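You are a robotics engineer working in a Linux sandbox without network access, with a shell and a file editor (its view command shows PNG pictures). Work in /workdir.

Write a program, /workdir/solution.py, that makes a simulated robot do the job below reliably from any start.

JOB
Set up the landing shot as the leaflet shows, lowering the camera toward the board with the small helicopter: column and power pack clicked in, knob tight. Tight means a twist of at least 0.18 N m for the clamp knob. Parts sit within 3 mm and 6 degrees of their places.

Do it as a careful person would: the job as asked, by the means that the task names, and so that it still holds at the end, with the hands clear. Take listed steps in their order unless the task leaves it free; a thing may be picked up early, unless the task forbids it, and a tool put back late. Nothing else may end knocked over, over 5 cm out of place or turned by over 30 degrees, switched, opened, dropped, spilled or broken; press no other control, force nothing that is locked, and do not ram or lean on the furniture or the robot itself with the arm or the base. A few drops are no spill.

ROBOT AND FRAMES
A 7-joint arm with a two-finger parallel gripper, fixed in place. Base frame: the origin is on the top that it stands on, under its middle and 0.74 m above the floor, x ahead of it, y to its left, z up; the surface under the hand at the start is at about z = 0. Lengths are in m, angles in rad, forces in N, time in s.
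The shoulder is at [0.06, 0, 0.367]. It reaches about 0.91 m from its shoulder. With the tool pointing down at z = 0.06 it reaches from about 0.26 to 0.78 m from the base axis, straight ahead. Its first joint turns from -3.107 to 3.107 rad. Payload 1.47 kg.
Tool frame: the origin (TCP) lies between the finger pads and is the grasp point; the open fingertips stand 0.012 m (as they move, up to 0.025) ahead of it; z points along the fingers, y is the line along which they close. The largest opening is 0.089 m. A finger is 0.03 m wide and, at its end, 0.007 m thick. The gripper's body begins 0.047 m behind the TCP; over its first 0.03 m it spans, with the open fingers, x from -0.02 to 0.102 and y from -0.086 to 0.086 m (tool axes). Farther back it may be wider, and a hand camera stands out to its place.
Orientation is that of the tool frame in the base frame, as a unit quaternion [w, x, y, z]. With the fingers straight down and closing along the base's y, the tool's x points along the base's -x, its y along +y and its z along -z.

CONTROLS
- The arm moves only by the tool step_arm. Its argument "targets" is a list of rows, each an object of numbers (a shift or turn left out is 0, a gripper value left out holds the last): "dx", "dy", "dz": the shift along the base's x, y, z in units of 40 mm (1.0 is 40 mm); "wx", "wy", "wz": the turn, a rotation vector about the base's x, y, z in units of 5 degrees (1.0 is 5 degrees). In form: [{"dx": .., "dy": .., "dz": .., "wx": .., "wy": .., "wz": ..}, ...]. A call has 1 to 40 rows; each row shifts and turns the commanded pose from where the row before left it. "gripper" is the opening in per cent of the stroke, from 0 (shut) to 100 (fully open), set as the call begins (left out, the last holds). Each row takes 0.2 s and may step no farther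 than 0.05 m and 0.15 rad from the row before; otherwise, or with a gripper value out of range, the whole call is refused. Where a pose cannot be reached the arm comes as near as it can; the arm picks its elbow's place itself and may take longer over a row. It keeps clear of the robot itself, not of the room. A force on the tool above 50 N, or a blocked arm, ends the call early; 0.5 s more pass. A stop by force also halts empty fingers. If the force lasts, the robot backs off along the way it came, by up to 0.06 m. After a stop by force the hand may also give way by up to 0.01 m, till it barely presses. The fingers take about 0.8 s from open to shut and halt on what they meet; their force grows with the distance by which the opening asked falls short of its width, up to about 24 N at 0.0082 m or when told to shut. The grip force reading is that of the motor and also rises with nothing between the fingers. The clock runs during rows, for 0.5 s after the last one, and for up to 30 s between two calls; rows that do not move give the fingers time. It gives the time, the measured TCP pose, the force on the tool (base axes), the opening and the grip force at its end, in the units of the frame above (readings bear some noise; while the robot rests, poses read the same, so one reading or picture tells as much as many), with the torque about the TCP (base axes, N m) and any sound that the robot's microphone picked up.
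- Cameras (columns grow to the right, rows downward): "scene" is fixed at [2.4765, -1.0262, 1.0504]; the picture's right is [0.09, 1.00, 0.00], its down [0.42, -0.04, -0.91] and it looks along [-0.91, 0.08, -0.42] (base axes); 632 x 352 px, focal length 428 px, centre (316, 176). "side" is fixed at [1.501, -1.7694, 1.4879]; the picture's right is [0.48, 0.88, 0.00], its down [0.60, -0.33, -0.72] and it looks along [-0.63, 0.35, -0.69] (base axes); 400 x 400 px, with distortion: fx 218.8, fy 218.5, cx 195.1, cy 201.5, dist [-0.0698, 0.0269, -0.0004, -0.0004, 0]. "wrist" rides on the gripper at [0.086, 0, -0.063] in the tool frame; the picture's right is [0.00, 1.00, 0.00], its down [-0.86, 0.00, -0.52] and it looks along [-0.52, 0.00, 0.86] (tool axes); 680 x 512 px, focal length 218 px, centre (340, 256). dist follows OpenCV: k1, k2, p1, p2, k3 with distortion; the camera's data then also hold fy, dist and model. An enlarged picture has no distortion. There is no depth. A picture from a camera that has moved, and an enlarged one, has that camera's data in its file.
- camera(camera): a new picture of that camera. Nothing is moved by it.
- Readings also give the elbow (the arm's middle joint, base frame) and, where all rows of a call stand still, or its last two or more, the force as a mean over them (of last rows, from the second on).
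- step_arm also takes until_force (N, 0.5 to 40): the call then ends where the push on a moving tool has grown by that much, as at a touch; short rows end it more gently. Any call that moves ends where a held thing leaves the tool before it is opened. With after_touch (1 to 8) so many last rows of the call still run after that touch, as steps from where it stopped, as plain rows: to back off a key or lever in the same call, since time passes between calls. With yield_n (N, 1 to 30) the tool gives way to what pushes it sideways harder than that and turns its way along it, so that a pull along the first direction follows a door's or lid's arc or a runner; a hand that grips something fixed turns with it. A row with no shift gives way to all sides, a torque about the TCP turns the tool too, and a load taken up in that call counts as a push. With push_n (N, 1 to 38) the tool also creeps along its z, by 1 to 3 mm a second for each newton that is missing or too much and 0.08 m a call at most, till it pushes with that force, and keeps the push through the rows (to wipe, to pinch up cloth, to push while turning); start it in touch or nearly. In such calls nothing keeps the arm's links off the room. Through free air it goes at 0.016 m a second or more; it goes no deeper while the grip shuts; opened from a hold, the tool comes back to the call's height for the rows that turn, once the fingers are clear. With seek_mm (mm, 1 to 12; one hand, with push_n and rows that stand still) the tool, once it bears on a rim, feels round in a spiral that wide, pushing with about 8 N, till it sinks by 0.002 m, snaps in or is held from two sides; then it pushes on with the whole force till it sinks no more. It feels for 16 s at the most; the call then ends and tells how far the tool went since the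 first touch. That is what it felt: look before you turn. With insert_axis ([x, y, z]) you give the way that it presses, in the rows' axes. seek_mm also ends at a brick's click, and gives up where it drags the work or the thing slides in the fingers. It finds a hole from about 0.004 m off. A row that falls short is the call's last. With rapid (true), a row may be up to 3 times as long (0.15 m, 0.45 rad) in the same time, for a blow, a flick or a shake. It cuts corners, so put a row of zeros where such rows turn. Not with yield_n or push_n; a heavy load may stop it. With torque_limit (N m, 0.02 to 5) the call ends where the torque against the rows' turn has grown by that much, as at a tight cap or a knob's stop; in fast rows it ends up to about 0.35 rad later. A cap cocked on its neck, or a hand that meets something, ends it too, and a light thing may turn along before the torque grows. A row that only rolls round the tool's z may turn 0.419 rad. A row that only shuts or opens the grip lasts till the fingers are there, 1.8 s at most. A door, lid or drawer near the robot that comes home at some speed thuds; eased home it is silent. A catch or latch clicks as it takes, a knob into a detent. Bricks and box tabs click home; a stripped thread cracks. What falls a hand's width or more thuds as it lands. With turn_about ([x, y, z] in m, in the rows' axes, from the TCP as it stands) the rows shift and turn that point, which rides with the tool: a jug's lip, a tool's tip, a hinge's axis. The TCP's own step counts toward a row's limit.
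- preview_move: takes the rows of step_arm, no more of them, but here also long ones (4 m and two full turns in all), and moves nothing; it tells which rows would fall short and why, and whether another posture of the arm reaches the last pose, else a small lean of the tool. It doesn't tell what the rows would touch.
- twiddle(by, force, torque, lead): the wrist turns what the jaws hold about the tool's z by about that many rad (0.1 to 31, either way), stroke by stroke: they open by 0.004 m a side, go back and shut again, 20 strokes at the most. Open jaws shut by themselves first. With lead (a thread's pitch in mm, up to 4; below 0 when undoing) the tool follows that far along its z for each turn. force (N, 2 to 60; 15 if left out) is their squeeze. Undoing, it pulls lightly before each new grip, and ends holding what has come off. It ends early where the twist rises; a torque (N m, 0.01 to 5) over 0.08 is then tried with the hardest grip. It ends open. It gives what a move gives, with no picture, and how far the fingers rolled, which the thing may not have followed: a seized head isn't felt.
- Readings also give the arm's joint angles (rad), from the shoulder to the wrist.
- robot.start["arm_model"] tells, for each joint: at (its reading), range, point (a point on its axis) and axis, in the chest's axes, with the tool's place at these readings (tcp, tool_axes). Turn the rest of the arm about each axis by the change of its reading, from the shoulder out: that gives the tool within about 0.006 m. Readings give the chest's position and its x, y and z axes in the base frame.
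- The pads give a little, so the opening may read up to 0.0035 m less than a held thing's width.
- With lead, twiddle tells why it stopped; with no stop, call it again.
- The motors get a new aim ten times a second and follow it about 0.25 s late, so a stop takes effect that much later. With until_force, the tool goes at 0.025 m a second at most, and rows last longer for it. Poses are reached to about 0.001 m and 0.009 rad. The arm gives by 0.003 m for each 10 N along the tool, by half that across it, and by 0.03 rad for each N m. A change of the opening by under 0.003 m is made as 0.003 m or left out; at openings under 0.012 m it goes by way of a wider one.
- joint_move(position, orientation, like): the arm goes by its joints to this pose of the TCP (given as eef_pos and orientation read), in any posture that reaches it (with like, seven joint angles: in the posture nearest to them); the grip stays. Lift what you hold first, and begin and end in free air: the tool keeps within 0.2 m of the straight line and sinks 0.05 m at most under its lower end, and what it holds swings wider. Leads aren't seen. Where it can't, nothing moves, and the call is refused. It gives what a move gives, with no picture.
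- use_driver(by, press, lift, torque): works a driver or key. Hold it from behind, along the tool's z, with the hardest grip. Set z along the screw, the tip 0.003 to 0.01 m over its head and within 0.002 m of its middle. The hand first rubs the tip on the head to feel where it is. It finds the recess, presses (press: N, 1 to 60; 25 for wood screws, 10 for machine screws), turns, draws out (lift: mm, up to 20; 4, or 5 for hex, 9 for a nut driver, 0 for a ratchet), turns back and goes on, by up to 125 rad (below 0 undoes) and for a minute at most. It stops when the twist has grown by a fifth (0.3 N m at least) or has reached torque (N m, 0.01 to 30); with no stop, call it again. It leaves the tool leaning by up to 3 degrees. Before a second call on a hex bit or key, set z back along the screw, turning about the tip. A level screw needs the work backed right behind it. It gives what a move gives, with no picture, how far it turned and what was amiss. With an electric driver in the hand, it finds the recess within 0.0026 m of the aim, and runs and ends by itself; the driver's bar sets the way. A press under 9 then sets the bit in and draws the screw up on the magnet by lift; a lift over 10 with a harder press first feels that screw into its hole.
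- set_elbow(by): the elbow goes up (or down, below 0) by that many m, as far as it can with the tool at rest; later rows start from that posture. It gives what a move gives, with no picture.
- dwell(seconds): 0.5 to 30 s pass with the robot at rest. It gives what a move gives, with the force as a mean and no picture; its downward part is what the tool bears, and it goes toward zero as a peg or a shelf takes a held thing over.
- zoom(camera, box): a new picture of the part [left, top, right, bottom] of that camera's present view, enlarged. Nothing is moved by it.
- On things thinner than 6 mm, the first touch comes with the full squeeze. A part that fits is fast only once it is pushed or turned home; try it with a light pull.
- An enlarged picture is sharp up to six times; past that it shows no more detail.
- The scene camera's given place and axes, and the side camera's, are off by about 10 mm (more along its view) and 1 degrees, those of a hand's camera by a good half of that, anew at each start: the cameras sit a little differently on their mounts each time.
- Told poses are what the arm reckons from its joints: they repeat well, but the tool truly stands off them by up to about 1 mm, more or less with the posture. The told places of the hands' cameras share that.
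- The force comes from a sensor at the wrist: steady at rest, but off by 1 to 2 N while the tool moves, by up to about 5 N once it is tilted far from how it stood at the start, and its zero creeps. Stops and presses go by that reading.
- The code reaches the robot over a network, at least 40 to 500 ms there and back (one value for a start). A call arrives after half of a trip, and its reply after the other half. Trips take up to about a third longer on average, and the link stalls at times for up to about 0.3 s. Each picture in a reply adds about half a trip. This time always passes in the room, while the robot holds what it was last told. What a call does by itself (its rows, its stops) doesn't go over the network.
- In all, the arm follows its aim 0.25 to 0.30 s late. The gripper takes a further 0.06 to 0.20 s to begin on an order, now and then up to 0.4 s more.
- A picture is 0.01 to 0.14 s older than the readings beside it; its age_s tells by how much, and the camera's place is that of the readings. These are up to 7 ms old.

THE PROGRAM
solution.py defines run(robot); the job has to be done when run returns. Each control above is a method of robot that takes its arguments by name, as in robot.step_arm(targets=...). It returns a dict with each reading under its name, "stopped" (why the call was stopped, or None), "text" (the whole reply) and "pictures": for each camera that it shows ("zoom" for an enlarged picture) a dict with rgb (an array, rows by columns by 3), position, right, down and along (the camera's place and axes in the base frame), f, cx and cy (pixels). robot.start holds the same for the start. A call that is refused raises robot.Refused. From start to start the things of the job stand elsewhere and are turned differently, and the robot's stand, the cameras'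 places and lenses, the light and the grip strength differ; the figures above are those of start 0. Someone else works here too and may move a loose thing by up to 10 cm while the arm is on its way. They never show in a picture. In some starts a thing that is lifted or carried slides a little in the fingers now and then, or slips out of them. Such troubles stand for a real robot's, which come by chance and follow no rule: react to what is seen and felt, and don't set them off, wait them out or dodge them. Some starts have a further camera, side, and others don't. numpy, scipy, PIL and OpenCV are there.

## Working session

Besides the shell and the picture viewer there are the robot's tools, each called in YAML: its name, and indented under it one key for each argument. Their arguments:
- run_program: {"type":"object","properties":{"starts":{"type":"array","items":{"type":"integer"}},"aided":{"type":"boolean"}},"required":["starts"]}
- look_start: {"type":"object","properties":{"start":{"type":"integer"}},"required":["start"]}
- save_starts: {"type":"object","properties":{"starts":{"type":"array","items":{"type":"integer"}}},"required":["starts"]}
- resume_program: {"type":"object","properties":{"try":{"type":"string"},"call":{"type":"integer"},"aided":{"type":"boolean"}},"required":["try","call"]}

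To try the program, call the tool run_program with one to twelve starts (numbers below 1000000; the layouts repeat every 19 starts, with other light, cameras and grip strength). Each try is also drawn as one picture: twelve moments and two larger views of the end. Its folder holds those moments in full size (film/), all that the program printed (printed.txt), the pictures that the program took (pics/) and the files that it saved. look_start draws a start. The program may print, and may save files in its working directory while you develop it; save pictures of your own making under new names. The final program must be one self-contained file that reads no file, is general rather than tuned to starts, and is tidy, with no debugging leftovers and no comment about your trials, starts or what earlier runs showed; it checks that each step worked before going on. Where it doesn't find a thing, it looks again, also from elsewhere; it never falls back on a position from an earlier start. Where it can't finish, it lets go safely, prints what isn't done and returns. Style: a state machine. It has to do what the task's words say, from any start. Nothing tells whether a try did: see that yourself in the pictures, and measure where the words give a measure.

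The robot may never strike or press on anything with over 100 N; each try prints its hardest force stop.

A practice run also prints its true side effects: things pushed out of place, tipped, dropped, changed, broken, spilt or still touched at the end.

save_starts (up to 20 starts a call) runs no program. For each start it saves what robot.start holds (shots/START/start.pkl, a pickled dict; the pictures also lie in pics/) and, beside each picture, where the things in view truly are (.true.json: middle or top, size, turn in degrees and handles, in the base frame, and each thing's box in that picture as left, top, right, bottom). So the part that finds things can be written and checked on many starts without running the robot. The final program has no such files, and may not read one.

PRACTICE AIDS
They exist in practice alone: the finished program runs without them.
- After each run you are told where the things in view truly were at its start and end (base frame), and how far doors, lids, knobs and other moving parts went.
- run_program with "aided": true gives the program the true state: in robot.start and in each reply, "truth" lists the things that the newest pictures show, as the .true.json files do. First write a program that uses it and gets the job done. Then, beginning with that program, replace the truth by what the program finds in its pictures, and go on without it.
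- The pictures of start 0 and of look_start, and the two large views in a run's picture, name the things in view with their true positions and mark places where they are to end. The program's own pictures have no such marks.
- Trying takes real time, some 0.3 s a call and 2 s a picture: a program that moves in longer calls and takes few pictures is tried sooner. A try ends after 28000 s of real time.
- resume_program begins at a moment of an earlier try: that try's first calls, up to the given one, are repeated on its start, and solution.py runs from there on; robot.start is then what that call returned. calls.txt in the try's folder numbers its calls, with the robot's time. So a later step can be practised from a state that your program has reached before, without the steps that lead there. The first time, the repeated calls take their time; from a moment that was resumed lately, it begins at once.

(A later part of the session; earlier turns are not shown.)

```bash
cd /workdir; cat src/00_head.py src/50_motion.py
```

```text
"""Build the landing shot rig with the hand camera and the wrist force sensor.

The board calibrates the camera. Each part is found by fitting its model to the pictures, picked
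with a grasp that is clear both where it lies and where it goes (or turned on the table first),
measured in the hand, seated by feel and checked. The states are the methods of Job.
"""
import collections
import copy
import functools
import itertools

import cv2
import numpy as np
from scipy.optimize import least_squares
from scipy.spatial import ConvexHull
from scipy.spatial.transform import Rotation as Rot

UP = np.array([0., 0., 1.])


class Trouble(Exception):
    """A step did not go as planned."""


class Refusal(Trouble):
    """The robot would not take a call, and has not moved."""


# ------------------------------------------------------------------ frames
def frame(R=None, p=(0, 0, 0)):
    T = np.eye(4)
    T[:3, 3] = p
    if R is not None:
        T[:3, :3] = R
    return T


def turn(*w):
    return Rot.from_rotvec(w).as_matrix()


def shift(x, y, z):
    return frame(None, (x, y, z))


def flat(x, y, yaw, z=0.):
    return frame(turn(0, 0, yaw), (x, y, z))


def twist(x):
    return frame(turn(*x[3:6]), x[:3])


def inv(T):
    return frame(T[:3, :3].T, -T[:3, :3].T @ T[:3, 3])


def apply(T, points):
    """Points carried by one pose, or by each of a stack of poses."""
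    points = np.asarray(points)
    moved = points @ np.swapaxes(T[..., :3, :3], -1, -2)
    return moved + (T[..., None, :3, 3] if points.ndim > 1 else T[..., :3, 3])


def rotation_between(A, B):
    return Rot.from_matrix(B[:3, :3] @ A[:3, :3].T).as_rotvec()


def yaw_of(T):
    return np.arctan2(T[1, 0] - T[0, 1], T[0, 0] + T[1, 1])


def levelled(T):
    return flat(*T[:2, 3], yaw_of(T), T[2, 3])


def norm(v, axis=-1):
    return np.linalg.norm(v, axis=axis)


def unit(v):
    return v / (norm(v)[..., None] + 1e-15)


# -------------------------------------------------------------- kinematics
class Kinematics:
    """Forward and inverse kinematics for many poses at once, from the robot's own arm model."""

    def __init__(self, start):
        model, chest = start['arm_model'], np.array(start['chest position'])
        self.at = np.array(model['at'])
        self.lo, self.hi = np.array(model['range']).T
        self.point, self.axis = np.array(model['point']) + chest, unit(np.array(model['axis']))
        self.tool = frame(Rot.from_matrix(np.array(model['tool_axes']).T).as_matrix(), model['tcp'] + chest)
        self.cross = np.cross(np.eye(3), self.axis[:, None])
        self.bends = np.linspace(3.1, 0.42, 60)
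        span = self.forward(np.outer(self.bends, np.eye(7)[3]))[1][:, 4] - self.point[1]
        self.spans, self.leans = norm(span), np.arctan2(span[:, 0], span[:, 2])

    def forward(self, q):
        """Tool poses, points on the joints' axes and those axes for rows of joint angles."""
        d = np.atleast_2d(q) - self.at
        R, t = np.broadcast_to(np.eye(3), (len(d), 3, 3)), np.zeros((len(d), 3))
        points, axes = np.empty((2, len(d), 7, 3))
        sin, versine = np.sin(d)[..., None, None], 1 - np.cos(d)[..., None, None]
        for j, K in enumerate(self.cross):
            points[:, j], axes[:, j] = R @ self.point[j] + t, R @ self.axis[j]
            R = R @ (np.eye(3) + sin[:, j] * K + versine[:, j] * (K @ K))
            t = points[:, j] - R @ self.point[j]
        T = np.tile(np.eye(4), (len(d), 1, 1))
        T[:, :3, :3], T[:, :3, 3] = R, t
        return T @ self.tool, points, axes

    def inverse(self, goals, q, rounds=20, margin=0.06):
        """Damped least squares from the seeds q; gives the angles and which rows reached their goal."""
        lo, hi = self.lo + margin, self.hi - margin
        q = np.clip(np.atleast_2d(q), lo, hi)
        goals, live = np.broadcast_to(goals, (len(q), 4, 4)), np.arange(len(q))
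        for _ in range(rounds):
            T, points, axes = self.forward(q[live])
            spin = Rot.from_matrix(goals[live, :3, :3] @ T[:, :3, :3].transpose(0, 2, 1)).as_rotvec()
            miss = np.hstack([goals[live, :3, 3] - T[:, :3, 3], 0.3 * spin])
            J = np.concatenate([np.cross(axes, T[:, None, :3, 3] - points), 0.3 * axes], 2).transpose(0, 2, 1)
            off = norm(miss) > 2e-4
            live, miss, J = live[off], miss[off], J[off]
            if not len(live):
                break
            size = norm(miss)[:, None]
            miss, damping = miss * np.minimum(1, 0.12 / size), (1e-5 + 0.02 * np.minimum(size, 0.1))[..., None]
            for _ in range(2):
                Jt = J.transpose(0, 2, 1)
                dq = (Jt @ np.linalg.solve(J @ Jt + damping * np.eye(6), miss[..., None]))[..., 0]
                J = J * ~(((q[live] <= lo) & (dq < 0)) | ((q[live] >= hi) & (dq > 0)))[:, None]
            q[live] = np.clip(q[live] + dq, lo, hi)
        return q, ~np.isin(np.arange(len(q)), live)

    def seeds(self, goals):
        """For each goal, rough postures with the elbow up or to a side and the wrist either way."""
        out = []
        span = apply(goals, (0, 0, -0.247)) - self.point[1]
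        reach = np.hypot(span[:, 0], span[:, 1])
        span[:, :2] *= (1 - 0.04 / np.maximum(reach, 0.08))[:, None]
        for swing in (0, 0.7, -0.7):
            q = np.zeros((len(goals), 7))
            q[:, 2], q[:, 3] = swing, np.interp(norm(span), self.spans, self.bends)
            q[:, 1] = np.arctan2(norm(span[:, :2]), span[:, 2]) - np.interp(norm(span), self.spans, self.leans)
            wrist = self.forward(q)[1][:, 4] - self.point[1]
            q[:, 0] = np.arctan2(span[:, 1], span[:, 0]) - np.arctan2(wrist[:, 1], wrist[:, 0])
            M = self.forward(q)[0][:, :3, :3].transpose(0, 2, 1) @ goals[:, :3, :3]
            for way in (1, -1):
                q[:, 4] = np.arctan2(-way * M[:, 1, 2], -way * M[:, 0, 2])
                q[:, 5] = way * np.arccos(np.clip(M[:, 2, 2], -1, 1))
                q[:, 6] = np.arctan2(-way * M[:, 2, 1], way * M[:, 2, 0])
                out.append(q.copy())
        return np.stack(out, 1)

    def strain(self, q):
        """How awkward postures are: near the joints' ends, stretched out or with the elbow swung aside."""
        room = np.minimum(q - self.lo, self.hi - q)
        return ((np.maximum(0, 1 - room / 0.45) ** 2).sum(-1) + np.maximum(0, 1.1 - q[..., 3])
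                + 0.15 * np.abs(q[..., 2]) + 0.05 * np.abs(q[..., 4]) + 0.3 * (q[..., 5] < 0.25))


# ---------------------------------------------------------------- planning
def clearance(spheres, boxes):
    """The least gap between each set of spheres (..., n, 4) and the boxes, up to 0.05."""
    points, radii = spheres[..., :3].reshape(-1, 3), spheres[..., 3].ravel()
    gap = np.full(len(points), 0.05)
    for T, half, rounded in boxes:
        span = np.abs(T[:3, :3]) @ half + 0.05
        near = np.nonzero(np.abs(points[:, 0] - T[0, 3]) - radii < span[0])[0]
        near = near[(np.abs(points[near, 1:] - T[1:3, 3]) - radii[near, None] < span[1:]).all(1)]
        if len(near):
            local = np.abs((points[near] - T[:3, 3]) @ T[:3, :3])
            out = np.column_stack([norm(local[:, :2]) - half[0], local[:, 2] - half[2]]) if rounded else local - half
            gap[near] = np.minimum(gap[near], norm(np.maximum(out, 0)) + np.minimum(out.max(1), 0) - radii[near])
    return gap.reshape(spheres.shape[:-1]).min(-1)


def lowest(T, spheres):
    """The height of the lowest point of spheres that ride on one pose or on each of a stack of poses."""
    return (T[..., 2, :3] @ spheres[:, :3].T - spheres[:, 3]).min(-1) + T[..., 2, 3]


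def placed(T, boxes):
    return [(T @ pose, half, rounded) for pose, half, rounded in boxes]


def carried(T, spheres):
    """Spheres (n, 4) carried by one pose or by each of a stack of poses."""
    centres = apply(T, spheres[:, :3])
    return np.concatenate([centres, np.broadcast_to(spheres[:, 3:], centres.shape[:-1] + (1,))], -1)


class Planner:
    """Finds clear postures and clear ways between them."""

    def __init__(self, start):
        self.kin = Kinematics(start)
        self.random = np.random.default_rng(0)

    def gaps(self, q, boxes, load=None):
        """For rows of joint angles, the least gap of the arm's links and of the spheres riding on the tool."""
        T, points, axes = self.kin.forward(q)
        shoulder, elbow, wrist, flange = points[:, 1], points[:, 3], points[:, 4], T[:, :3, 3] - 0.247 * T[:, :3, 2]
        links = [(wrist - s * axes[:, 4], r) for s, r in ((0, 0.062), (0.07, 0.068), (0.15, 0.066), (0.23, 0.066))]
        links += [(wrist + s * axes[:, 5], 0.052) for s in (-0.04, 0.04)]
        links += [((wrist + flange) / 2, 0.056), (elbow, 0.1), (elbow / 2 + (wrist - 0.23 * axes[:, 4]) / 2, 0.075)]
        spheres = np.stack([np.column_stack([centre, np.full(len(T), r)]) for centre, r in links], 1)
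        gap = np.minimum(clearance(spheres, boxes), (spheres[..., 2] - spheres[..., 3]).min(1))
        if load is not None:
            spheres = carried(T, load)
            gap = np.minimum(gap, clearance(spheres, boxes))
            for share in (0.3, 0.65, 1):
                upper_arm = shoulder + share * (elbow - shoulder)
                gap = np.minimum(gap, (norm(spheres[..., :3] - upper_arm[:, None]) - spheres[..., 3]).min(1) - 0.085)
        return gap

    def postures(self, tracks, boxes, near=None):
        """For each track of tool poses (n, k, 4, 4), the best posture at its first pose from which the
        arm follows all of it with its links clear, and that posture's cost (infinite without one)."""
        seeds = self.kin.seeds(tracks[:, -1])
        if near is not None:
            seeds = np.concatenate([seeds, np.broadcast_to(near, (len(seeds), 1, 7))], 1)
        n, m = seeds.shape[:2]
        q, cost, live = seeds.reshape(-1, 7), np.zeros(n * m), np.arange(n * m)
        for k in reversed(range(tracks.shape[1])):
            if len(live):
                new, good = self.kin.inverse(tracks[live // m, k], q[live])
                if k < tracks.shape[1] - 1:
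                    good &= np.abs(new - q[live]).max(1) < 0.9
                gap = self.gaps(new, boxes)
                cost[live] = np.maximum(cost[live], self.kin.strain(new) + np.maximum(0, 1 - gap / 0.04))
                q[live] = new
                live = live[good & (gap > 0.005)]
        if near is not None:
            cost += 0.04 * np.abs(q - near).sum(1)
        cost = np.where(np.isin(np.arange(n * m), live), cost, np.inf).reshape(n, m)
        best = cost.argmin(1)
        return q.reshape(n, m, 7)[np.arange(n), best], cost.min(1)

    def route(self, start, goal, boxes, load, floor, low):
        """Joint waypoints from start to goal that keep the load above a floor (and if it can be, low),
        and everything well clear."""
        for headroom, margin in [(0.045, 0.03), (0.1, 0.03)] * low + [(1, 0.035), (1, 0.022), (1, 0.012)]:
            way = self.search(start, goal, boxes, load, floor, headroom, margin)
            if way is not None:
                return way
        raise Trouble('no clear way for the arm')

    def search(self, start, goal, boxes, load, floor, headroom, margin):
        """Grow trees from both ends till they meet, clear by a margin that narrows only close to the ends."""
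        ends = np.array([start, goal])
        room = np.minimum(self.gaps(ends, boxes, load) - 0.003, margin)
        heights = lowest(self.kin.forward(ends)[0], load)
        floor, ceiling = min(floor, *heights) - 0.01, max(heights) + headroom
        weights = np.array([1, 1, 0.7, 0.7, 0.4, 0.4, 0.2])

        def clear_share(a, b):
            q = np.linspace(a, b, int(norm((b - a) * weights) / 0.025) + 2)
            away = norm((q[:, None] - ends) * weights)
            height = lowest(self.kin.forward(q)[0], load)
            clear = self.gaps(q, boxes, load) > np.minimum((room + 0.06 * away).min(1), margin)
            clear &= (floor < height) & (height < ceiling)
            return 1 if clear.all() else (clear.argmin() - 1) / len(q)

        if clear_share(start, goal) == 1:
            return [goal]
        trees = [[(start, None)], [(goal, None)]]
        first = [(q, height + rise) for rise in (0.035, 0.08, 0.16, 0.26) for q, height in zip(ends, heights)]
        for attempt in range(400):
            if first:
                q, height = first.pop(0)
            else:
                q = start + self.random.uniform(-0.1, 1.1) * (goal - start)
                q += self.random.normal(size=7) * min(0.1 + 0.01 * attempt, 0.8)
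                height = self.random.uniform(floor + 0.01, min(ceiling, max(heights) + 0.25))
            T = self.kin.forward(q)[0][0]
            aim, links = self.kin.inverse(shift(0, 0, height - lowest(T, load)) @ T, q)[0][0], []
            for tree in trees:
                nearest = sorted(tree, key=lambda node: norm((node[0] - aim) * weights))[:2]
                share, parent = max(((clear_share(node[0], aim), node) for node in nearest), key=lambda way: way[0])
                if share == 1:
                    tree.append((aim, parent))
                    links.append(parent)
                elif share > 0.1 and attempt > 30:
                    tree.append((parent[0] + 0.7 * share * (aim - parent[0]), parent))
            if len(links) == 2:
                way = self.ancestry(links[0])[::-1] + [aim] + self.ancestry(links[1])
                short = [0]
                while short[-1] < len(way) - 1:
                    here = short[-1]
                    ahead = range(len(way) - 1, here + 1, -1)
                    short.append(next((k for k in ahead if clear_share(way[here], way[k]) == 1), here + 1))
                return [way[k] for k in short[1:]]
        return None

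    @staticmethod
    def ancestry(node):
        return [node[0]] + (Planner.ancestry(node[1]) if node[1] is not None else [])


# --------------------------------------------------------------- the robot
ROW_KEYS, ROW_UNITS = ('dx', 'dy', 'dz', 'wx', 'wy', 'wz'), np.repeat([0.04, np.radians(5)], 3)


class Arm:
    """The robot's controls in terms of poses, and its latest readings."""

    def __init__(self, robot):
        self.robot, self.mount, self.tone, self.clicks = robot, CAMERA_IN_TOOL, None, 0
        self.focal = None
        self.read(robot.start)

    def read(self, reply):
        w, x, y, z = reply['orientation']
        self.pose = frame(Rot.from_quat([x, y, z, w]).as_matrix(), reply['eef_pos'])
        self.q, self.width = np.array(reply['joint angles']), reply['width']
        self.force = np.array(reply.get('mean force', reply['contact_force']))
        self.stopped = reply['stopped']
        self.clicks += 'snap' in str(reply.get('heard'))
        self.aim = self.pose

    def call(self, control, **arguments):
        try:
            return getattr(self.robot, control)(**arguments)
        except self.robot.Refused as refusal:
            raise Refusal(str(refusal))

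    @staticmethod
    def rows(move, spin, step):
        count = int(max(1, np.ceil(norm(move) / step), np.ceil(norm(spin) / 0.1)))
        return [dict(zip(ROW_KEYS, (np.r_[move, spin] / ROW_UNITS / count).tolist()))] * count

    def step(self, rows, **options):
        """Run rows, and keep track of the commanded pose, about which the tool's own scatters."""
        for first in range(0, len(rows), 40):
            aim, some = self.aim, rows[first:first + 40]
            self.read(self.call('step_arm', targets=some, **options))
            if self.stopped:
                return False
            total = np.array([sum(row.get(key, 0) for row in some) for key in ROW_KEYS]) * ROW_UNITS
            aim = frame(turn(*total[3:]) @ aim[:3, :3], aim[:3, 3] + total[:3])
            miss = np.r_[self.pose[:3, 3] - aim[:3, 3], rotation_between(aim, self.pose)]
            if norm(miss[:3]) < 0.005 and 'push_n' not in options:
                miss *= 0.25 * total.any()
                self.aim = frame(turn(*miss[3:]) @ aim[:3, :3], aim[:3, 3] + miss[:3])
        return True

    def move_by(self, move, spin=(0, 0, 0), step=0.02, **options):
        """A straight move; tells whether it ran to its end."""
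        return self.step(self.rows(move, spin, step), **options)

    def move_to(self, T, step=0.02, **options):
        return self.move_by(T[:3, 3] - self.aim[:3, 3], rotation_between(self.aim, T), step, **options)

    def go_to(self, T, step=0.02, **options):
        """A straight move through what should be free air."""
        if not self.move_to(T, step, **options):
            raise Trouble(f'the arm was stopped: {self.stopped}')

    def can_move_to(self, T):
        rows = self.rows(T[:3, 3] - self.pose[:3, 3], rotation_between(self.pose, T), 0.02)
        return 'fall short' not in self.call('preview_move', targets=rows[:40])['text']

    def swing_to(self, T, q):
        x, y, z, w = Rot.from_matrix(T[:3, :3]).as_quat().tolist()
        self.read(self.call('joint_move', position=T[:3, 3].tolist(), orientation=[w, x, y, z], like=q.tolist()))
        if self.stopped:
            raise Trouble(f'the arm was stopped: {self.stopped}')
        self.aim = T

    def set_opening(self, width):
        if width == 0 or abs(width - self.width) > 0.002:
            self.step([{}], gripper=float(np.clip(100 * width / STROKE, 0, 100)))

    def rest(self):
        """Stand still for a moment; gives the mean force."""
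        self.step([{}] * 3)
        return self.force

    def look(self, points=None, border=0.008):
        """A picture of the hand camera; with points, enlarged to them and a border round them."""
        if points is not None:
            local = apply(inv(self.pose @ self.mount), points)
            depth = np.maximum(local[:, 2:], 0.02)
            uv = self.focal * local[:, :2] / depth + (340, 256)
            low, high = (uv - self.focal * border / depth).min(0), (uv + self.focal * border / depth).max(0)
            half = max(57, *((high - low) / 2 * (1, 4 / 3))) * np.array([1, 0.753])
            if half[0] < 310:
                middle = np.clip((low + high) / 2, half, (680, 512) - half)
                reply = self.call('zoom', camera='wrist', box=np.r_[middle - half, middle + half].astype(int).tolist())
                return View(reply['pictures']['zoom'], self.pose, self.mount, self.width, self.tone)
        view = View(self.call('camera', camera='wrist')['pictures']['wrist'], self.pose, self.mount, self.width)
        self.focal, self.tone = view.f, view.tone
        return view
```

```bash
cd /workdir; cat src/55_grasp.py src/20_parts.py; cat dev/x_drop2.py dev/log.py
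```

```text
# ------------------------------------------------------------------ grasps
BACK_OFF = shift(0, 0, -0.055)
CARRY_HEIGHT = 0.085
LEAST_SLACK = 0.008


def over(tools, spheres, rise=0., height=CARRY_HEIGHT):
    """The tool poses lifted by rise, and further till what rides on them is at this height."""
    lifted = np.array(tools)
    lifted[..., 2, 3] += np.maximum(rise, height - lowest(lifted, spheres))
    return lifted


def widest_opening(tool, width, boxes):
    """The roomiest opening round a part of this width with which the hand slides clear of the boxes."""
    for slack in (0.022, 0.016, 0.012):
        opening = min(width + slack, STROKE)
        if hand_gaps(tool[None], width, slack, boxes)[0] > 0.0025 and lowest(tool, hand_spheres(opening)) > 0.001:
            return opening
    return width + LEAST_SLACK


def hand_gaps(tools, width, slack, boxes):
    """How clear of the boxes the hand stays as it slides in to these poses with some slack, and shuts."""
    if len(tools) > 1000:
        return np.concatenate([hand_gaps(some, width, slack, boxes) for some in np.array_split(tools, 2)])
    gap = clearance(carried(tools, hand_spheres(width)), boxes)
    for back in (0, 0.012, 0.03, 0.055):
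        live = gap > 0
        spheres = carried(tools[live] @ shift(0, 0, -back), hand_spheres(min(width + slack, STROKE)))
        gap[live] = np.minimum(gap[live], clearance(spheres, boxes))
    return gap


class Grasps:
    """The ways to hold one part, as tool poses in its frame. A family shares a grip and an attitude."""

    def __init__(self, part, planner):
        self.part, self.planner, self.margin = part, planner, 0.0015
        self.shunned, self.used = [], []
        families = [family for grip in part.grips for family in self.families(grip) if len(family[0])]
        self.poses, self.widths, self.cost, self.depth, self.aside = map(np.concatenate, zip(*families))
        self.family = np.repeat(np.arange(len(families)), [len(family[0]) for family in families])
        self.aside += 2.5 * np.maximum(0, 0.5 - unit(apply(self.poses, CAMERA_IN_TOOL[:3, 3]))[:, 2])
        if part is KNOB:
            self.aside[(self.poses[:, 2, 2] > -0.999) | (norm(self.poses[:, :2, 3]) > 1e-4)] = np.inf

    def families(self, grip):
        part, centre, tip = self.part, grip.points.mean((0, 1)), fingertip(grip.width)
        down = -UP if abs(grip.axis[2]) < 0.99 else np.array([1., 0, 0])
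        z = unit(down - (down @ grip.axis) * grip.axis)
        upright = np.column_stack([np.cross(grip.axis, z), grip.axis, z])
        grid = np.array(list(itertools.product(np.arange(-12, 13) * 0.005, [0], np.arange(-24, 33) * 0.002)))
        flips = (0, np.pi) if part.folds == 1 or abs(grip.axis[2]) > 0.99 else (0,)
        hand = hand_spheres(grip.width)[PAD_SPHERES:]
        if part not in BOULDERS:
            hand = np.vstack([hand, hand_spheres(grip.width + 0.005)[:PAD_SPHERES]])
        for lean, flip in itertools.product(np.arange(24) * np.pi / 12, flips):
            R = upright @ turn(0, lean, 0) @ turn(0, 0, flip)
            spots = (grip.points - centre) @ R
            low, high = spots.min((0, 1)) - (0.015, 0, 0), spots.max((0, 1)) + (0.015, 0, 0.033)
            ends = grid[((grid > low) & (grid < high))[:, ::2].all(1)]
            aside, behind = (ends[:, None, None, k] - spots[..., k] for k in (0, 2))
            inside = np.minimum(0.015 - np.abs(aside), np.minimum(behind, 0.033 - behind)).min(2)
            held = np.clip(1 + (inside - grip.margin) / 0.003, 0, 1)
            cover = held.sum(1)
            good = np.nonzero((cover >= grip.share * cover.max()) & (held.max(1) == 1))[0]
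            contact = held[good] @ spots.mean(1) / cover[good, None]
            lever = norm((contact - (part.balance - centre) @ R)[:, ::2])
            cost = (0.8 * (1 - cover[good] / cover.max()) + part.weight * lever / 0.06
                    + 20 * np.abs(contact[:, 0] - ends[good, 0]) + 10 * np.abs(ends[good, 2] - contact[:, 2] - 0.012))
            poses = np.tile(frame(R), (len(good), 1, 1))
            poses[:, :3, 3] = centre + (ends[good] - (0, 0, tip)) @ R.T
            rows = [np.nonzero(ends[good, 2] == depth)[0] for depth in np.unique(ends[good, 2])]
            order = np.unique([row[k] for row in rows for k in (0, cost[row].argmin(), len(row) // 2, -1)])
            order = order[clearance(carried(poses[order], hand), part.boxes) > 0.002]
            off_axis = norm((centre + contact[order] @ R.T)[:, :2]) * (part.bearer is not None)
            makeshift = inside[good[order]].max(1) < grip.firm
            yield (poses[order], np.full(len(order), grip.width), cost[order] + grip.cost + 1.5 * makeshift,
                   ends[good[order], 2], np.where(makeshift, np.inf, 25 * off_axis))

    def only(self, pose, width):
        """The one grasp that the hand has."""
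        hold = copy.copy(self)
        hold.poses, hold.widths, hold.margin, hold.shunned = pose[None], np.array([width]), 0., []
        hold.cost, hold.depth, hold.aside, hold.family = np.zeros((4, 1), int)
        return hold

    def over_table(self, poses, rows=slice(None)):
        """Tool poses (grasp, pose) for the part at these poses, and their costs with only the table in the way."""
        tools, widths = poses @ self.poses[rows, None], self.widths[rows, None]
        lean = np.arccos(np.clip(-tools[..., 2, 2], -1, 1))
        cost = np.where(lean < 1.62, 0.7 * lean ** 2 + 2 * np.abs(tools[..., 2, 1]), np.inf)
        for width in np.unique(widths):
            live = np.nonzero((lean < 1.62) & (widths == width))
            height = np.minimum(*(lowest(tools[live], hand_spheres(width + slack)) for slack in (0, 0.02)))
            cost[live] += np.where(height > 0.8 * self.margin, np.maximum(0, 0.5 - height / 0.006), np.inf)
        return tools, cost

    def rate(self, poses, boxes, rise, wanted=True):
        """The cost of each wanted grasp (rows) with the part at each pose (columns); infinite where the hand
        or the arm can't slide in, shut and lift the part by rise."""
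        rows = np.nonzero(np.broadcast_to(wanted, len(self.poses)))[0]
        tools, cost = self.over_table(poses, rows)
        for width in np.unique(self.widths[rows]):
            i, j = np.nonzero(np.isfinite(cost) & (self.widths[rows, None] == width))
            gap = hand_gaps(tools[i, j], width, LEAST_SLACK, boxes)
            cost[i, j] += np.where(gap > self.margin, 1.5 * np.maximum(0, 1 - gap / 0.009) ** 2, np.inf)
        i, j = np.nonzero(np.isfinite(cost))
        tools, cost, i = tools[i, j], cost[i, j], rows[i]
        costs = np.full((len(self.poses), len(poses)), np.inf)
        if len(i):
            group = np.unique(self.family[i] * len(poses) + j, return_inverse=True)[1]
            order = np.lexsort((self.depth[i], group))
            first = np.searchsorted(group[order], np.arange(group.max() + 1))
            shallow, deep = order[first], order[np.r_[first[1:], len(order)] - 1]
            strain = self.postures(tools[deep], boxes, rise)[1][group]
            shallow = shallow[np.isinf(strain[shallow])]
            if len(shallow):
                strain[shallow] = self.postures(tools[shallow], boxes, rise)[1]
            for T in self.shunned:
                like = np.abs(tools[:, :3, :3] - T[:3, :3]).max((1, 2)) < 0.3
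                cost += 1.5 * (like & (norm(tools[:, :3, 3] - T[:3, 3]) < 0.06))
            costs[i, j] = cost + strain
        return costs

    def postures(self, tools, boxes, rise, order=1, near=None):
        """Postures and costs for sliding in to these tool poses and lifting, or in the opposite order."""
        backed, hand = tools @ BACK_OFF, hand_spheres(0.05)
        track = [over(backed, hand), backed, tools, over(tools, hand, rise)]
        return self.planner.postures(np.stack(track[::order], 1), boxes, near)

    def ways_down(self):
        """Poses in which to let go of the part on the table, from each of which it settles in one of its stances;
        for each that stance's index, and for each grasp (rows) and pose (columns) the best twin and its cost."""
        part, poses, settles, twins, costs = self.part, [], [], [], []
        for k, stance in enumerate(part.stances):
            for way, tilt in [(0, 0), *itertools.product(np.arange(8) * np.pi / 4, (0.3, 0.55))]:
                axis = turn(0, 0, way)[:, 0]
                if not tilt or part.rights_itself(turn(*(tilt + 0.1) * axis) @ stance[:3, :3], stance):
                    poses.append(part.set_on_table(turn(*tilt * axis) @ stance[:3, :3]))
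                    cost = self.over_table(poses[-1] @ part.twins)[1]
                    settles.append(k)
                    twins.append(cost.argmin(1).astype(np.int8))
                    costs.append((cost.min(1) + 5 * tilt).astype(np.float32))
        return poses, np.array(settles), np.transpose(twins), np.transpose(costs)

    def least_cost(self, scene):
        """The cost of the easiest grasp of the part where it lies."""
        part = self.part
        return (self.rate(scene.parts[part] @ part.twins, scene.boxes(part), 0.06).min(1) + self.cost).min()

    def plan(self, scene, early=False, regrasp=1.6):
        """The best grasp of the part, as its index and the part's twin that it is for, and the pose on the
        table at which to set the part down, if it is taken early or can't well be taken straight home."""
        part, then = self.part, scene.at_turn_of(self.part) if early else scene
        here, boxes = scene.parts[part], scene.boxes(part)
        pick = self.rate(here @ part.twins, boxes, 0.06)
        finish = self.rate(then.home(part) @ part.twins, then.boxes(part), part.depth + 0.03, np.isfinite(self.aside))
        finish = finish.min(1) + self.aside
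        _, settles, _, down = self.ways_down
        settled, after = np.searchsorted(settles, settles), self.cost + finish
        risk = 0.6 * (settles > 0) + 0.1 * settles
        for way in self.used:
            risk += 0.4 * (np.arange(len(settles)) == way) + 0.6 * (settles == settles[way]) * (settles > 0)
        for _ in range(3):
            by_table = down + np.float32(regrasp + risk + (down + np.float32(after)[:, None]).min(0)[settled])
            after = self.cost + np.minimum(finish, by_table.min(1))
        onward = np.column_stack([by_table, np.float32(finish + (np.inf if early else 0))])
        spots, in_the_way = scene.free_spots(part, here[:3, 3]), boxes + then.boxes(part) * early
        for attempt in itertools.count():
            total = pick.min(1) + self.cost + onward.min(1)
            best = total.argmin()
            if np.isinf(total[best]):
                raise Trouble(f'no way to grasp the {part.name}')
            twin, way = pick[best].argmin(), onward[best].argmin()
            family = np.nonzero(self.family == self.family[best])[0]
            tools = here @ part.twins[twin] @ self.poses[family]
            for farther in (0, 0.004):
                tools[:, :2, 3] += farther * unit(tools[:, :2, 3])
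                pick[family[np.isinf(self.postures(tools, boxes, 0.06)[1])], twin] = np.inf
            if np.isfinite(pick[best, twin]):
                if way == len(settles):
                    return best, part.twins[twin], None
                stage = self.stage(best, way, settled[way], after, in_the_way, spots)
                if stage is not None:
                    self.used.append(way)
                    return best, part.twins[twin], stage
                onward[family if attempt < 20 else slice(None), way] = np.inf

    def stage(self, grasp, way, settled, after, boxes, spots):
        """Where the part is best let go from a grasp in one of the ways down, to be taken anew once it has settled."""
        (rests, _, twin_for, down), twins, best = self.ways_down, self.part.twins, (np.inf, None)
        useful = down[:, settled] + after < (down[:, settled] + after).min() + 0.7
        for rank, spot in enumerate(spots):
            places = np.array([flat(*spot[:2], yaw) for yaw in np.arange(12) * np.pi / 6])
            poses = places @ rests[way] @ twins[twin_for[grasp, way]]
            put = self.rate(poses, boxes, 0.06, np.arange(len(after)) == grasp)[grasp]
            take = [self.rate(places @ rests[settled] @ twins[k], boxes, 0.06, useful & (twin_for[:, settled] == k))
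                    for k in np.unique(twin_for[useful, settled])]
            body = clearance(carried(poses, self.part.spheres), boxes)
            cost = put + (np.min(take, 0) + after[:, None]).min(0) + 0.2 * rank
            cost += np.where(body > 0.012, -10 * body, np.inf)
            if cost.min() < best[0]:
                best = (cost.min(), poses[cost.argmin()])
        return best[1]


# --------------------------------------------------------------- the parts
ROUND = 24


class Grip:
    """Two opposite sides for the pads, given in mm: the closing axis, their distance and points between them
    (or pairs of facing points on them), of which the pads must cover a share with a margin. With less
    margin than firm the grip is a makeshift, which only serves to move or turn the part on the table."""

    def __init__(self, axis, width, points, share=0.3, margin=3., firm=0., cost=0.):
        self.axis, self.share, self.cost = np.array(axis, float), share, cost
        self.width, self.margin, self.firm = width / 1000, margin / 1000, firm / 1000
        self.points = np.reshape(points, (len(points), -1, 3))[::1 + len(points) // 80] / 1000


def corner_grips(one, other, points):
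    """The grips across the corners of a block with these two sides."""
    diagonals = np.add(one, other), np.subtract(one, other)
    return [Grip(unit(diagonal), norm(diagonal), points, margin=4.5, firm=np.inf) for diagonal in diagonals]


def patch(xs, ys, zs):
    """A grid of points over these three spans."""
    return list(itertools.product(*(np.linspace(a, b, 1 + int((b - a) / 2.5)) for a, b in (xs, ys, zs))))


class Part:
    """A part's model and what the leaflet asks of it.

    Its frame is at the middle of its foot. It sits at the offset seat from the part that bears it (or
    from the board), goes in by depth, looks the same in folds turns about its z, has its weight (N)
    at balance and stands on the points of its hull (by default its shape's). Lengths are given in mm.
    """

    def __init__(self, name, shape, boxes, grips, colour, seat, depth, folds, weight, balance, bearer=None, hull=None):
        self.name, self.shape, self.boxes, self.grips, self.colour = name, shape, boxes, grips, colour
        self.seat, self.depth, self.bearer = shift(*np.array(seat) / 1000), depth / 1000, bearer
        self.folds, self.weight, self.balance = folds, weight, np.array(balance) / 1000
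        self.hull = shape.v if hull is None else hull / 1000
        self.twins = np.array([flat(0, 0, 2 * np.pi * k / folds) for k in range(folds)])
        cells = np.unique(np.round(shape.points / 0.008), axis=0, return_index=True)[1]
< truncated lines 253-321 >
...n ((0.175, 48.8), (-0.175, 57.7)) for half in (0, np.pi)]
    return Shape(*solids, spacing=3., crease=1.)


def camera_shape():
    profile = [(44 - 6 * (1 - np.sin(a)), 3 * (1 - np.cos(a))) for a in np.arange(4) * np.pi / 6]
    rings = [(side, 33 + z) for side, z in profile] + [(side, 67 - z) for side, z in profile[::-1]]
    rim = [(38, 28, 67), (38, 28, 75), (33.6, 23.6, 75), (30.6, 20.6, 73.5), (30.6, 20.6, 67)]
    return Shape(post(13.8, 0, 33), loft([rounded_square(side, max(side / 2 - 19, 0.2), z) for side, z in rings]),
                 loft([square(*ring) for ring in rim], hollow=True))


X, Y = (1, 0, 0), (0, 1, 0)
BLACK_BOULDER = boulder('black boulder', [
    (-5.7, -13.3, 0), (18.9, 0.4, 0), (1, -17.2, 0.4), (6.8, 10.3, 0.5), (17.5, -3.6, 0.5), (18.5, -3.1, 0.7),
    (-9.6, 13.2, 0.8), (17, 3.4, 1.3), (-1.1, -17.6, 1.9), (7.3, 10.9, 2.3), (-10, -10.3, 3.1), (-8.7, -12.5, 3.5),
    (-3.1, -16.9, 3.7), (-13, -5.2, 4), (-13.9, -8, 5.2), (-1.1, -18.5, 5.7), (19.5, 4.3, 6.7), (-16.3, 6, 6.8),
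    (-16.5, 7.6, 8.1), (-18.5, -4.2, 8.7), (-4.8, -17.5, 9.2), (-15.1, -12.1, 10.1), (-20, 1.4, 10.5),
    (1.3, -18.6, 10.8), (-20.1, -6.9, 11), (-0.1, -18.8, 11), (-5.6, 15.1, 13.7), (-11.8, -16.3, 14.5),
    (-15.1, -14.1, 15.4), (-21.3, -8.5, 16), (-9.3, -17.6, 16.8), (-13.2, -14.8, 16.9), (-19.1, -10.6, 17.3),
    (-2.4, -18.4, 17.4), (-20.6, -6.7, 17.5), (-6.3, -16.6, 19.4), (5.4, -17.1, 20.5), (-3.6, 17.4, 20.8),
    (-17.4, 5.3, 21.8), (10, 16.3, 22.5), (-1.3, 17.5, 22.7), (5.6, -15.8, 23.1), (9.5, -14.2, 23.3), (-5, 16.7, 23.4),
    (20.5, 10.2, 24.4), (17.7, 11.3, 25.2), (6.8, 15.9, 25.4), (11.4, -12.5, 25.4), (20.6, 8.9, 25.5),
    (-10.8, 11.2, 25.6), (18.3, 8.8, 26.9), (17.7, -7, 27.2), (18.5, 2.8, 29), (3.1, 11.5, 29.1), (18, -3.2, 30),
    (10.3, 8.1, 30.6)],
    [(0.275, 0.253, -0.928, 10.2), (-0.17, -0.96, 0.23, 14.2), (-0.76, 0.65, 0.02, 16.2), (0.64, -0.77, -0.03, 16.2)],
    'dark', BLACK_CRATER, (1, -0.2, 13.8))
WHITE_BOULDER = boulder('white boulder', [
    (-2.7, -4, 0), (2.2, 11.7, 0), (9.4, 10.6, 0), (4.8, 11.4, 0.4), (14.4, 6.3, 0.5), (19.2, -6.5, 0.5),
    (11.8, -13.2, 0.6), (11.6, 10, 0.7), (-17.2, 10.3, 0.8), (5.4, 14.1, 0.8), (14.5, -12.2, 0.8), (-12.8, -11, 0.9),
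    (21, -1.9, 1), (15.3, 7.2, 1.5), (-5.1, -9.3, 3), (-19, 11.8, 4.3), (21.4, 1.5, 4.3), (-11.9, -13.9, 4.6),
    (21.2, 1.5, 4.7), (20.1, -7.2, 5.5), (9.7, 17.2, 5.6), (2.6, 16, 5.8), (3.7, 17.3, 6.3), (19, 5.3, 6.8),
    (-1.8, -18.2, 8.4), (-14.6, -10.4, 8.6), (3.4, -19, 9), (15.6, 15.7, 10.6), (13.6, -15.1, 11.1),
    (-16.8, 16.4, 12.2), (-20.8, 13.7, 13.3), (16.9, 14.8, 14.2), (-13.8, -8.2, 14.5), (-18.7, 16.1, 14.6),
    (17, -10.8, 15.7), (-16.8, -2.6, 15.8), (17.7, -9.5, 16.9), (17, -8.2, 19), (14.4, 8.6, 22.3), (14.2, 11.4, 22.5),
    (-19.6, 12.3, 23.3), (3, -12.1, 23.7), (12.1, 9.6, 24.2), (-18.2, 10.5, 25.3), (13.1, -5.5, 26.6),
    (-6.6, 11.6, 27), (-16.7, 11.6, 27.1), (-6.5, 11.3, 27.3), (13.6, -0.3, 27.5), (-10.9, 5.4, 27.7),
    (-13.4, 9, 28.1), (12.1, -4.7, 28.1), (-10.6, 9.1, 28.2), (1.7, -8.5, 28.4), (-6.2, 1.6, 29.9),
    (3.3, -6.1, 30.8)],
    [(0.66, 0.56, -0.5, 10.2), (-0.165, 0.965, -0.205, 14.2), (-0.04, -0.95, -0.31, 14.2), (-0.94, -0.09, -0.32, 16.2)],
    'pale', WHITE_CRATER, (0.9, 1.5, 12.4))
HELICOPTER = Part(
    'helicopter', helicopter_shape(),
    [box(55, 55, 0, 14), box(48, 48, 14, 26), box(42, 42, 26, 40), box(127, 27, 47, 59), box(29.5, 29.5, 40, 69.5)],
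    [Grip(Y, 29.5, patch((-14, 14), (0, 0), (65, 69)), 0.7), Grip(X, 29.5, patch((0, 0), (-14, 14), (65, 69)), 0.7),
     *corner_grips((29.5, 0, 0), (0, 29.5, 0), [(0, 0, 67)])],
    'dark', (*LANDING_RING, GROUND), 7, 2, 0.8, (0, 0, 35))
COLUMN = Part(
    'column', Shape(loft([square(33, 33, 0), square(36, 36, 1.5), square(36, 36, 43)]), block(22, 22, 43, 140),
                    block(14, 14, 140, 155), post(3.9, 155, 172, n=16)),
    [box(36, 36, 0, 43), box(22, 22, 43, 140), box(14, 14, 140, 172)],
    [Grip(X, 22, patch((0, 0), (-10, 10), (48, 138)), 0.6), Grip(X, 36, patch((0, 0), (-17, 17), (3, 42)), 0.2),
     *corner_grips((36, 0, 0), (0, 0, 43), patch((0, 0), (-17, 17), (21.5, 21.5)))],
    'pale', (*SOCKET, GROUND), 41, 4, 3.2, (0, 0, 57))
BRACKET = Part(
    'bracket', Shape(loft([square(s, s, z) for s, z in ((28.6, 0), (28.6, 18), (14.6, 18), (14.6, 0))], hollow=True),
                     block(17.7, 65.3, 0, 18, 0, -46.95),
                     tube([(27, 0), (27, 18), (22.5, 18), (20.4, 16), (20.4, 0)], 0, -105)),
    [box(28.6, 28.6, 0, 18), box(17.7, 70, 0, 18, 0, -47), drum(27, 0, 18, 0, -105)],
    [Grip(X, 28.6, patch((0, 0), (-14, 14), (1, 17))), Grip(X, 17.7, patch((0, 0), (-76, -16), (1, 17))),
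     Grip(UP, 18, patch((-8, 8), (-76, -16), (9, 9))),
     *corner_grips((28.6, 0, 0), (0, 28.6, 0), patch((0, 0), (0, 0), (1, 17))),
     *(Grip(turn(0, 0, yaw)[:, 0], 54, patch((0, 0), (-105, -105), (1, 17)), 0.5, firm=np.inf, cost=1)
       for yaw in (-0.65, 0, 0.65))],
    'blue', (0, 0, 140), 32, 1, 0.6, (0, -58, 9), COLUMN)
KNOB = Part(
    'knob', Shape(tube([(16, 0), (16, 18), (4.3, 18), (4.3, 0)])), [drum(16, 0, 18)],
    [Grip(X, 32, patch((0, 0), (0, 0), (1, 17))), Grip(UP, 18, patch((-11, 11), (-11, 11), (9, 9)))],
    'red', (0, 0, 18), 14, ROUND, 0.4, (0, 0, 9), BRACKET)
LAMP = Part(
    'lamp', Shape(tube([(19.5, 0), (19.5, 22.5), (26, 22.5), (26, 34), (16.45, 34), (14.4, 32.4), (14.4, 0)])),
    [drum(19.5, 0, 22), drum(26, 22, 34)],
    [Grip(X, 52, patch((0, 0), (0, 0), (23.5, 33.5)), 0.4), Grip(X, 39, patch((0, 0), (0, 0), (1, 22)), 0.5)],
    'pale', (0, -105, -4), 22, ROUND, 0.3, (0, 0, 22), BRACKET)
CAMERA = Part(
    'camera', camera_shape(), [drum(13.8, 0, 33), box(44, 44, 33, 67), box(38, 28, 67, 75)],
    [Grip(X, 44, patch((0, 0), (-19, 19), (36, 64))), Grip(Y, 44, patch((-19, 19), (0, 0), (36, 64)))],
    'dark', (0, 0, 2), 32, 2, 0.9, (0, 0, 42), LAMP)
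PACK = Part(
    'power pack', Shape(loft([square(27, 17, 0), square(30, 20, 1.5), square(30, 20, 26)]), spacing=1.2),
    [box(30, 20, 0, 26)],
    [Grip(X, 30, patch((0, 0), (-9, 9), (2, 25))), Grip(Y, 20, patch((-14, 14), (0, 0), (2, 25))),
     Grip(UP, 26, patch((-13, 13), (-8, 8), (13, 13))),
     *corner_grips((30, 0, 0), (0, 0, 26), patch((0, 0), (-9, 9), (13, 13)))],
    'yellow', (0, 0, 66.5), 8.5, 2, 0.3, (0, 0, 13), CAMERA)
BOULDERS = [BLACK_BOULDER, WHITE_BOULDER]
SCENERY = [*BOULDERS, HELICOPTER]
PARTS = [*SCENERY, COLUMN, BRACKET, KNOB, LAMP, CAMERA, PACK]


_RNG=np.random.default_rng(); _TODROP={p for p in PARTS if _RNG.uniform()<(0.25 if p in BOULDERS else 0.6)}
_travel=Pilot.travel
def _t(self,T,q):
    if self.is_holding() and self.held in _TODROP and DEV['state'].startswith('carry'):
        _TODROP.discard(self.held)
        legs=[self.arm.q]+self.planner.route(self.arm.q,q,self.scene.boxes(),self.load(),self.scene.floor,True)
        L=np.cumsum([0]+[norm(b-a)+.1 for a,b in zip(legs,legs[1:])]); u=_RNG.uniform(0.05,0.8)*L[-1]; k=np.searchsorted(L,u)
        stop=legs[k-1]+(legs[k]-legs[k-1])*(u-L[k-1])/(L[k]-L[k-1])
        for qq in legs[1:k]+[stop]: self.arm.swing_to(self.planner.kin.forward(qq)[0][0],qq)
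        at=apply(self.arm.pose@self.in_hand,self.held.balance)
        self.arm.set_opening(min(STROKE,self.arm.width+0.03)); self.arm.rest(); self.arm.set_opening(0)
        raise Trouble('DROP %s at %s'%(self.held.name,np.round(1000*apply(inv(self.scene.board),at))))
    return _travel(self,T,q)
Pilot.travel=_t


# ---- dev logging
import pickle, time, functools, io, sys, traceback
np.set_printoptions(precision=1,suppress=True,linewidth=200)
DEV=dict(resume=None,stop=None,calls=0,t=0,truth={},n=0,state='')
NAMES={'black boulder':BLACK_BOULDER,'white boulder':WHITE_BOULDER,'small helicopter':HELICOPTER,'column':COLUMN,'camera bracket':BRACKET,'clamp knob':KNOB,'ring lamp':LAMP,'descent camera':CAMERA,'power pack':PACK}
_trace=open('trace.txt','w')
def log(*a): print(*a,file=_trace,flush=True)
def mm(v): return np.round(1000*np.asarray(v),1)
def dg(v): return np.round(np.degrees(v),1)
_call=Arm.call
def _c(self,control,**k):
    DEV['calls']+=1
    try: r=_call(self,control,**k)
    except Trouble as e: DEV['calls']-=1; log('   REFUSED',e,str(k)[:400],'from',self.q.tolist()); raise
    if control=='joint_move': log('   #%d'%DEV['calls'],'swing',mm(r['eef_pos']),np.round(r['joint angles'],2).tolist(),'off',round(np.abs(np.array(r['joint angles'])-k['like']).max(),2))
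    tr=r.get('truth')
    if tr:
        for t in (tr['things'] if isinstance(tr,dict) else tr):
            if t['name'] in NAMES: DEV['truth'][NAMES[t['name']]]=t
    if 'time_s' in r: DEV['t']=r['time_s']
    if 'eef_pos' in r and control not in('joint_move',) or r.get('stopped'):
        rows=k.get('targets',[]); tot=[40*sum(x.get(a,0) for x in rows) for a in('dx','dy','dz')]
        opt={a:(round(b,3) if isinstance(b,float) else b) for a,b in k.items() if a not in('targets','position','orientation','like')}
        known=('time_s','eef_pos','orientation','contact_force','ft_torque','width','finger_force','joint angles','elbow','chest','joints allow','mean force','truth','stops so far')
        extra=' | '.join(l for l in r['text'].split('\n') if not l.startswith(known))[:400].replace('the force on the tool changed by as much as was asked; the commanded pose now lies on the row\'s line, as far along as the tool got','touch')
        log('   #%d'%DEV['calls'],control,len(rows),np.array(tot),opt or '','->',mm(r['eef_pos']),'F',np.array(r.get('mean force',r['contact_force'])),'T',mm(r['ft_torque']),'w',mm(r['width']),extra)
    return r
Arm.call=_c
def draw(view,bodies,others=()):
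    im=view.rgb.copy()
    for shape,T in bodies:
        idx=view.visible_edges(shape,T,[b for b in list(bodies)+list(others) if b[0] is not shape])
        for u,v in view.project(apply(T,shape.points[idx])): cv2.circle(im,(int(u*16),int(v*16)),16,(255,0,255),-1,cv2.LINE_AA,4)
    return im
_look=Arm.look
def _l(self,*a,**k):
    v=_look(self,*a,**k); DEV['n']+=1; DEV['view']=v; DEV['drawn']=[]
    v.name='v%03d_%s'%(DEV['n'],DEV['state'])
    pickle.dump(dict(png=cv2.imencode('.jpg',v.rgb,[1,97])[1],f=v.f,cx=v.c[0]+.5,cy=v.c[1]+.5,tool=v.tool,mount=self.mount,width=self.width,tone=v.tone,truth=list(DEV['truth'].values())),open(v.name+'.pkl','wb'))
    return v
Arm.look=_l
def overlay(shape,T):
    v=DEV['view']; DEV['drawn'].append((shape,T)); cv2.imwrite(v.name+'.jpg',draw(v,DEV['drawn'])[...,::-1])
_fit=fit
def fit(*a,**k):
    r=_fit(*a,**k); DEV['fit']=r; DEV.setdefault('sup',[]).append(round(r[1],2)); return r
_locate=locate
def locate(part,*a,**k):
    T,r=_locate(part,*a,**k); t=DEV['truth'].get(part)
    log('  locate',DEV['view'].name,part.name,round(r,2),'' if T is None or not t else 'err %s %s'%(mm(apply(T,part.shape.middle)-t['centre']),dg(yaw_of(flat(0,0,-np.radians(t['yaw']))@T)) if t['tilt']<5 else 'tilt %d/%d'%(dg(np.arccos(np.clip(T[2,2],-1,1))),t['tilt'])))
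    if r>POSSIBLE: overlay(part.shape,T)
    return T,r
_mh=Spotter.measure_held
def _m(self,view,*a,**k):
    p=self.pilot; old=p.arm.pose@p.in_hand; DEV['sup']=[]
    try: r=_mh(self,view,*a,**k)
    finally:
        new=p.arm.pose@p.in_hand; t=DEV['truth'].get(p.held)
        log('  held',view.name,'sup',DEV['sup'][0],max(DEV['sup']),len(DEV['sup']),'change',mm(new[:3,3]-old[:3,3]),dg(rotation_between(old,new)),'' if not t else 'err %s %s'%(mm(apply(new,p.held.shape.middle)-t['centre']),dg(yaw_of(flat(0,0,-np.radians(t['yaw']))@new)) if t['tilt']<5 else ''))
        overlay(p.held.shape,new)
    return r
Spotter.measure_held=_m
_ms=Spotter.measure_seat
def _s(self,part,view,*a,**k):
    old=self.scene.home(part)
    try: r=_ms(self,part,view,*a,**k)
    finally: overlay(BOARD_CLOSE if part.bearer is None else part.bearer.shape,DEV['fit'][0])
    log('  seat',view.name,'sup',DEV['sup'][-1],'' if r is None else 'change %s %s'%(mm(r[:3,3]-old[:3,3]),dg(rotation_between(old,r))[2]))
    return r
Spotter.measure_seat=_s
_mp=Spotter.measure_placed
def _p(self,parts,*a,**k):
    DEV['sup']=[]; r=_mp(self,parts,*a,**k); sc=self.scene
    for p,s in zip(parts,DEV['sup'][-len(parts):]):
        t=DEV['truth'].get(p); T=sc.parts.get(p)
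        if T is None or p.bearer not in (None,*sc.parts): log('  placed',p.name,s,'LOST'); continue
        h=sc.home(p)
        log('  placed',p.name,s,'off',mm(T[:3,3]-h[:3,3]),dg(rotation_between(h,T)),'' if not t else 'err %s %s tilt %s'%(mm(apply(T,p.shape.middle)-t['centre']),dg(yaw_of(flat(0,0,-np.radians(t['yaw']))@T)),t['tilt']))
    if T is not None: overlay(p.shape,T)
    return r
Spotter.measure_placed=_p
_lo=Pilot.lower
def _lw(self,*a,**k):
    r=_lo(self,*a,**k); log('  left',mm(r)); return r
Pilot.lower=_lw
class _P(pickle.Pickler):
    def persistent_id(s,o): return o.name if isinstance(o,Part) else None
class _U(pickle.Unpickler):
    def persistent_load(s,n): return next(p for p in PARTS if p.name==n)
def _state(job):
    return dict(job={k:v for k,v in vars(job).items() if k not in('robot','scene','pilot','arm','spotter','grasps')},scene=vars(job.scene),
        pilot={k:v for k,v in vars(job.pilot).items() if k not in('arm','planner','scene')},arm=dict(mount=job.arm.mount,tone=job.arm.tone,focal=job.arm.focal,clicks=job.arm.clicks,q=job.arm.q,aim=job.arm.aim,pose=job.arm.pose,width=job.arm.width))
class Halt(BaseException): pass
def _wrap(f):
    @functools.wraps(f)
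    def g(job):
        part=job.part.name.replace(' ','-') if job.part else ''
        DEV['state']=f.__name__+'_'+part
        _P(open('s%03d_%s.pk'%(DEV['calls'],DEV['state']),'wb')).dump(_state(job))
        log('==',DEV['state'],'t',DEV['t'],'call',DEV['calls'],'cpu',round(time.process_time()))
        if DEV['stop'] and DEV['state'].startswith(DEV['stop']): raise Halt
        try: return f(job)
        except Trouble as e: log('  TROUBLE',e); raise
        except Exception: log('  TROUBLE BUG',traceback.format_exc()); print('BUG'); raise
    return g
for _n in 'find_board calibrate find_leaflet survey choose approach pick carry set_down align seat true_up tighten press release check inspect recover give_up'.split():
    if hasattr(Job,_n): setattr(Job,_n,_wrap(getattr(Job,_n)))
def run(robot):
    job=Job(robot); state=job.find_board
    if DEV['resume']:
        name,data=DEV['resume']; import base64,zlib
        s=_U(io.BytesIO(zlib.decompress(base64.b64decode(data)))).load()
        vars(job).update(s['job']); vars(job.scene).update(s['scene']); vars(job.pilot).update(s['pilot']); vars(job.arm).update({k:v for k,v in s['arm'].items() if k not in('q','pose','width','aim') or k=='aim' and norm(v[:3,3]-job.arm.pose[:3,3])<.002})
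        DEV['calls']=int(name[1:].split('_')[0]); state=getattr(job,'_'.join(name.split('_')[1:-1]))
    try: job.run(state)
    except Halt: print('halted')
    except Exception: log(traceback.format_exc()); raise
    print('end t',DEV['t'],'calls',DEV['calls'],'cpu',round(time.process_time()),'troubles',job.troubles)
```

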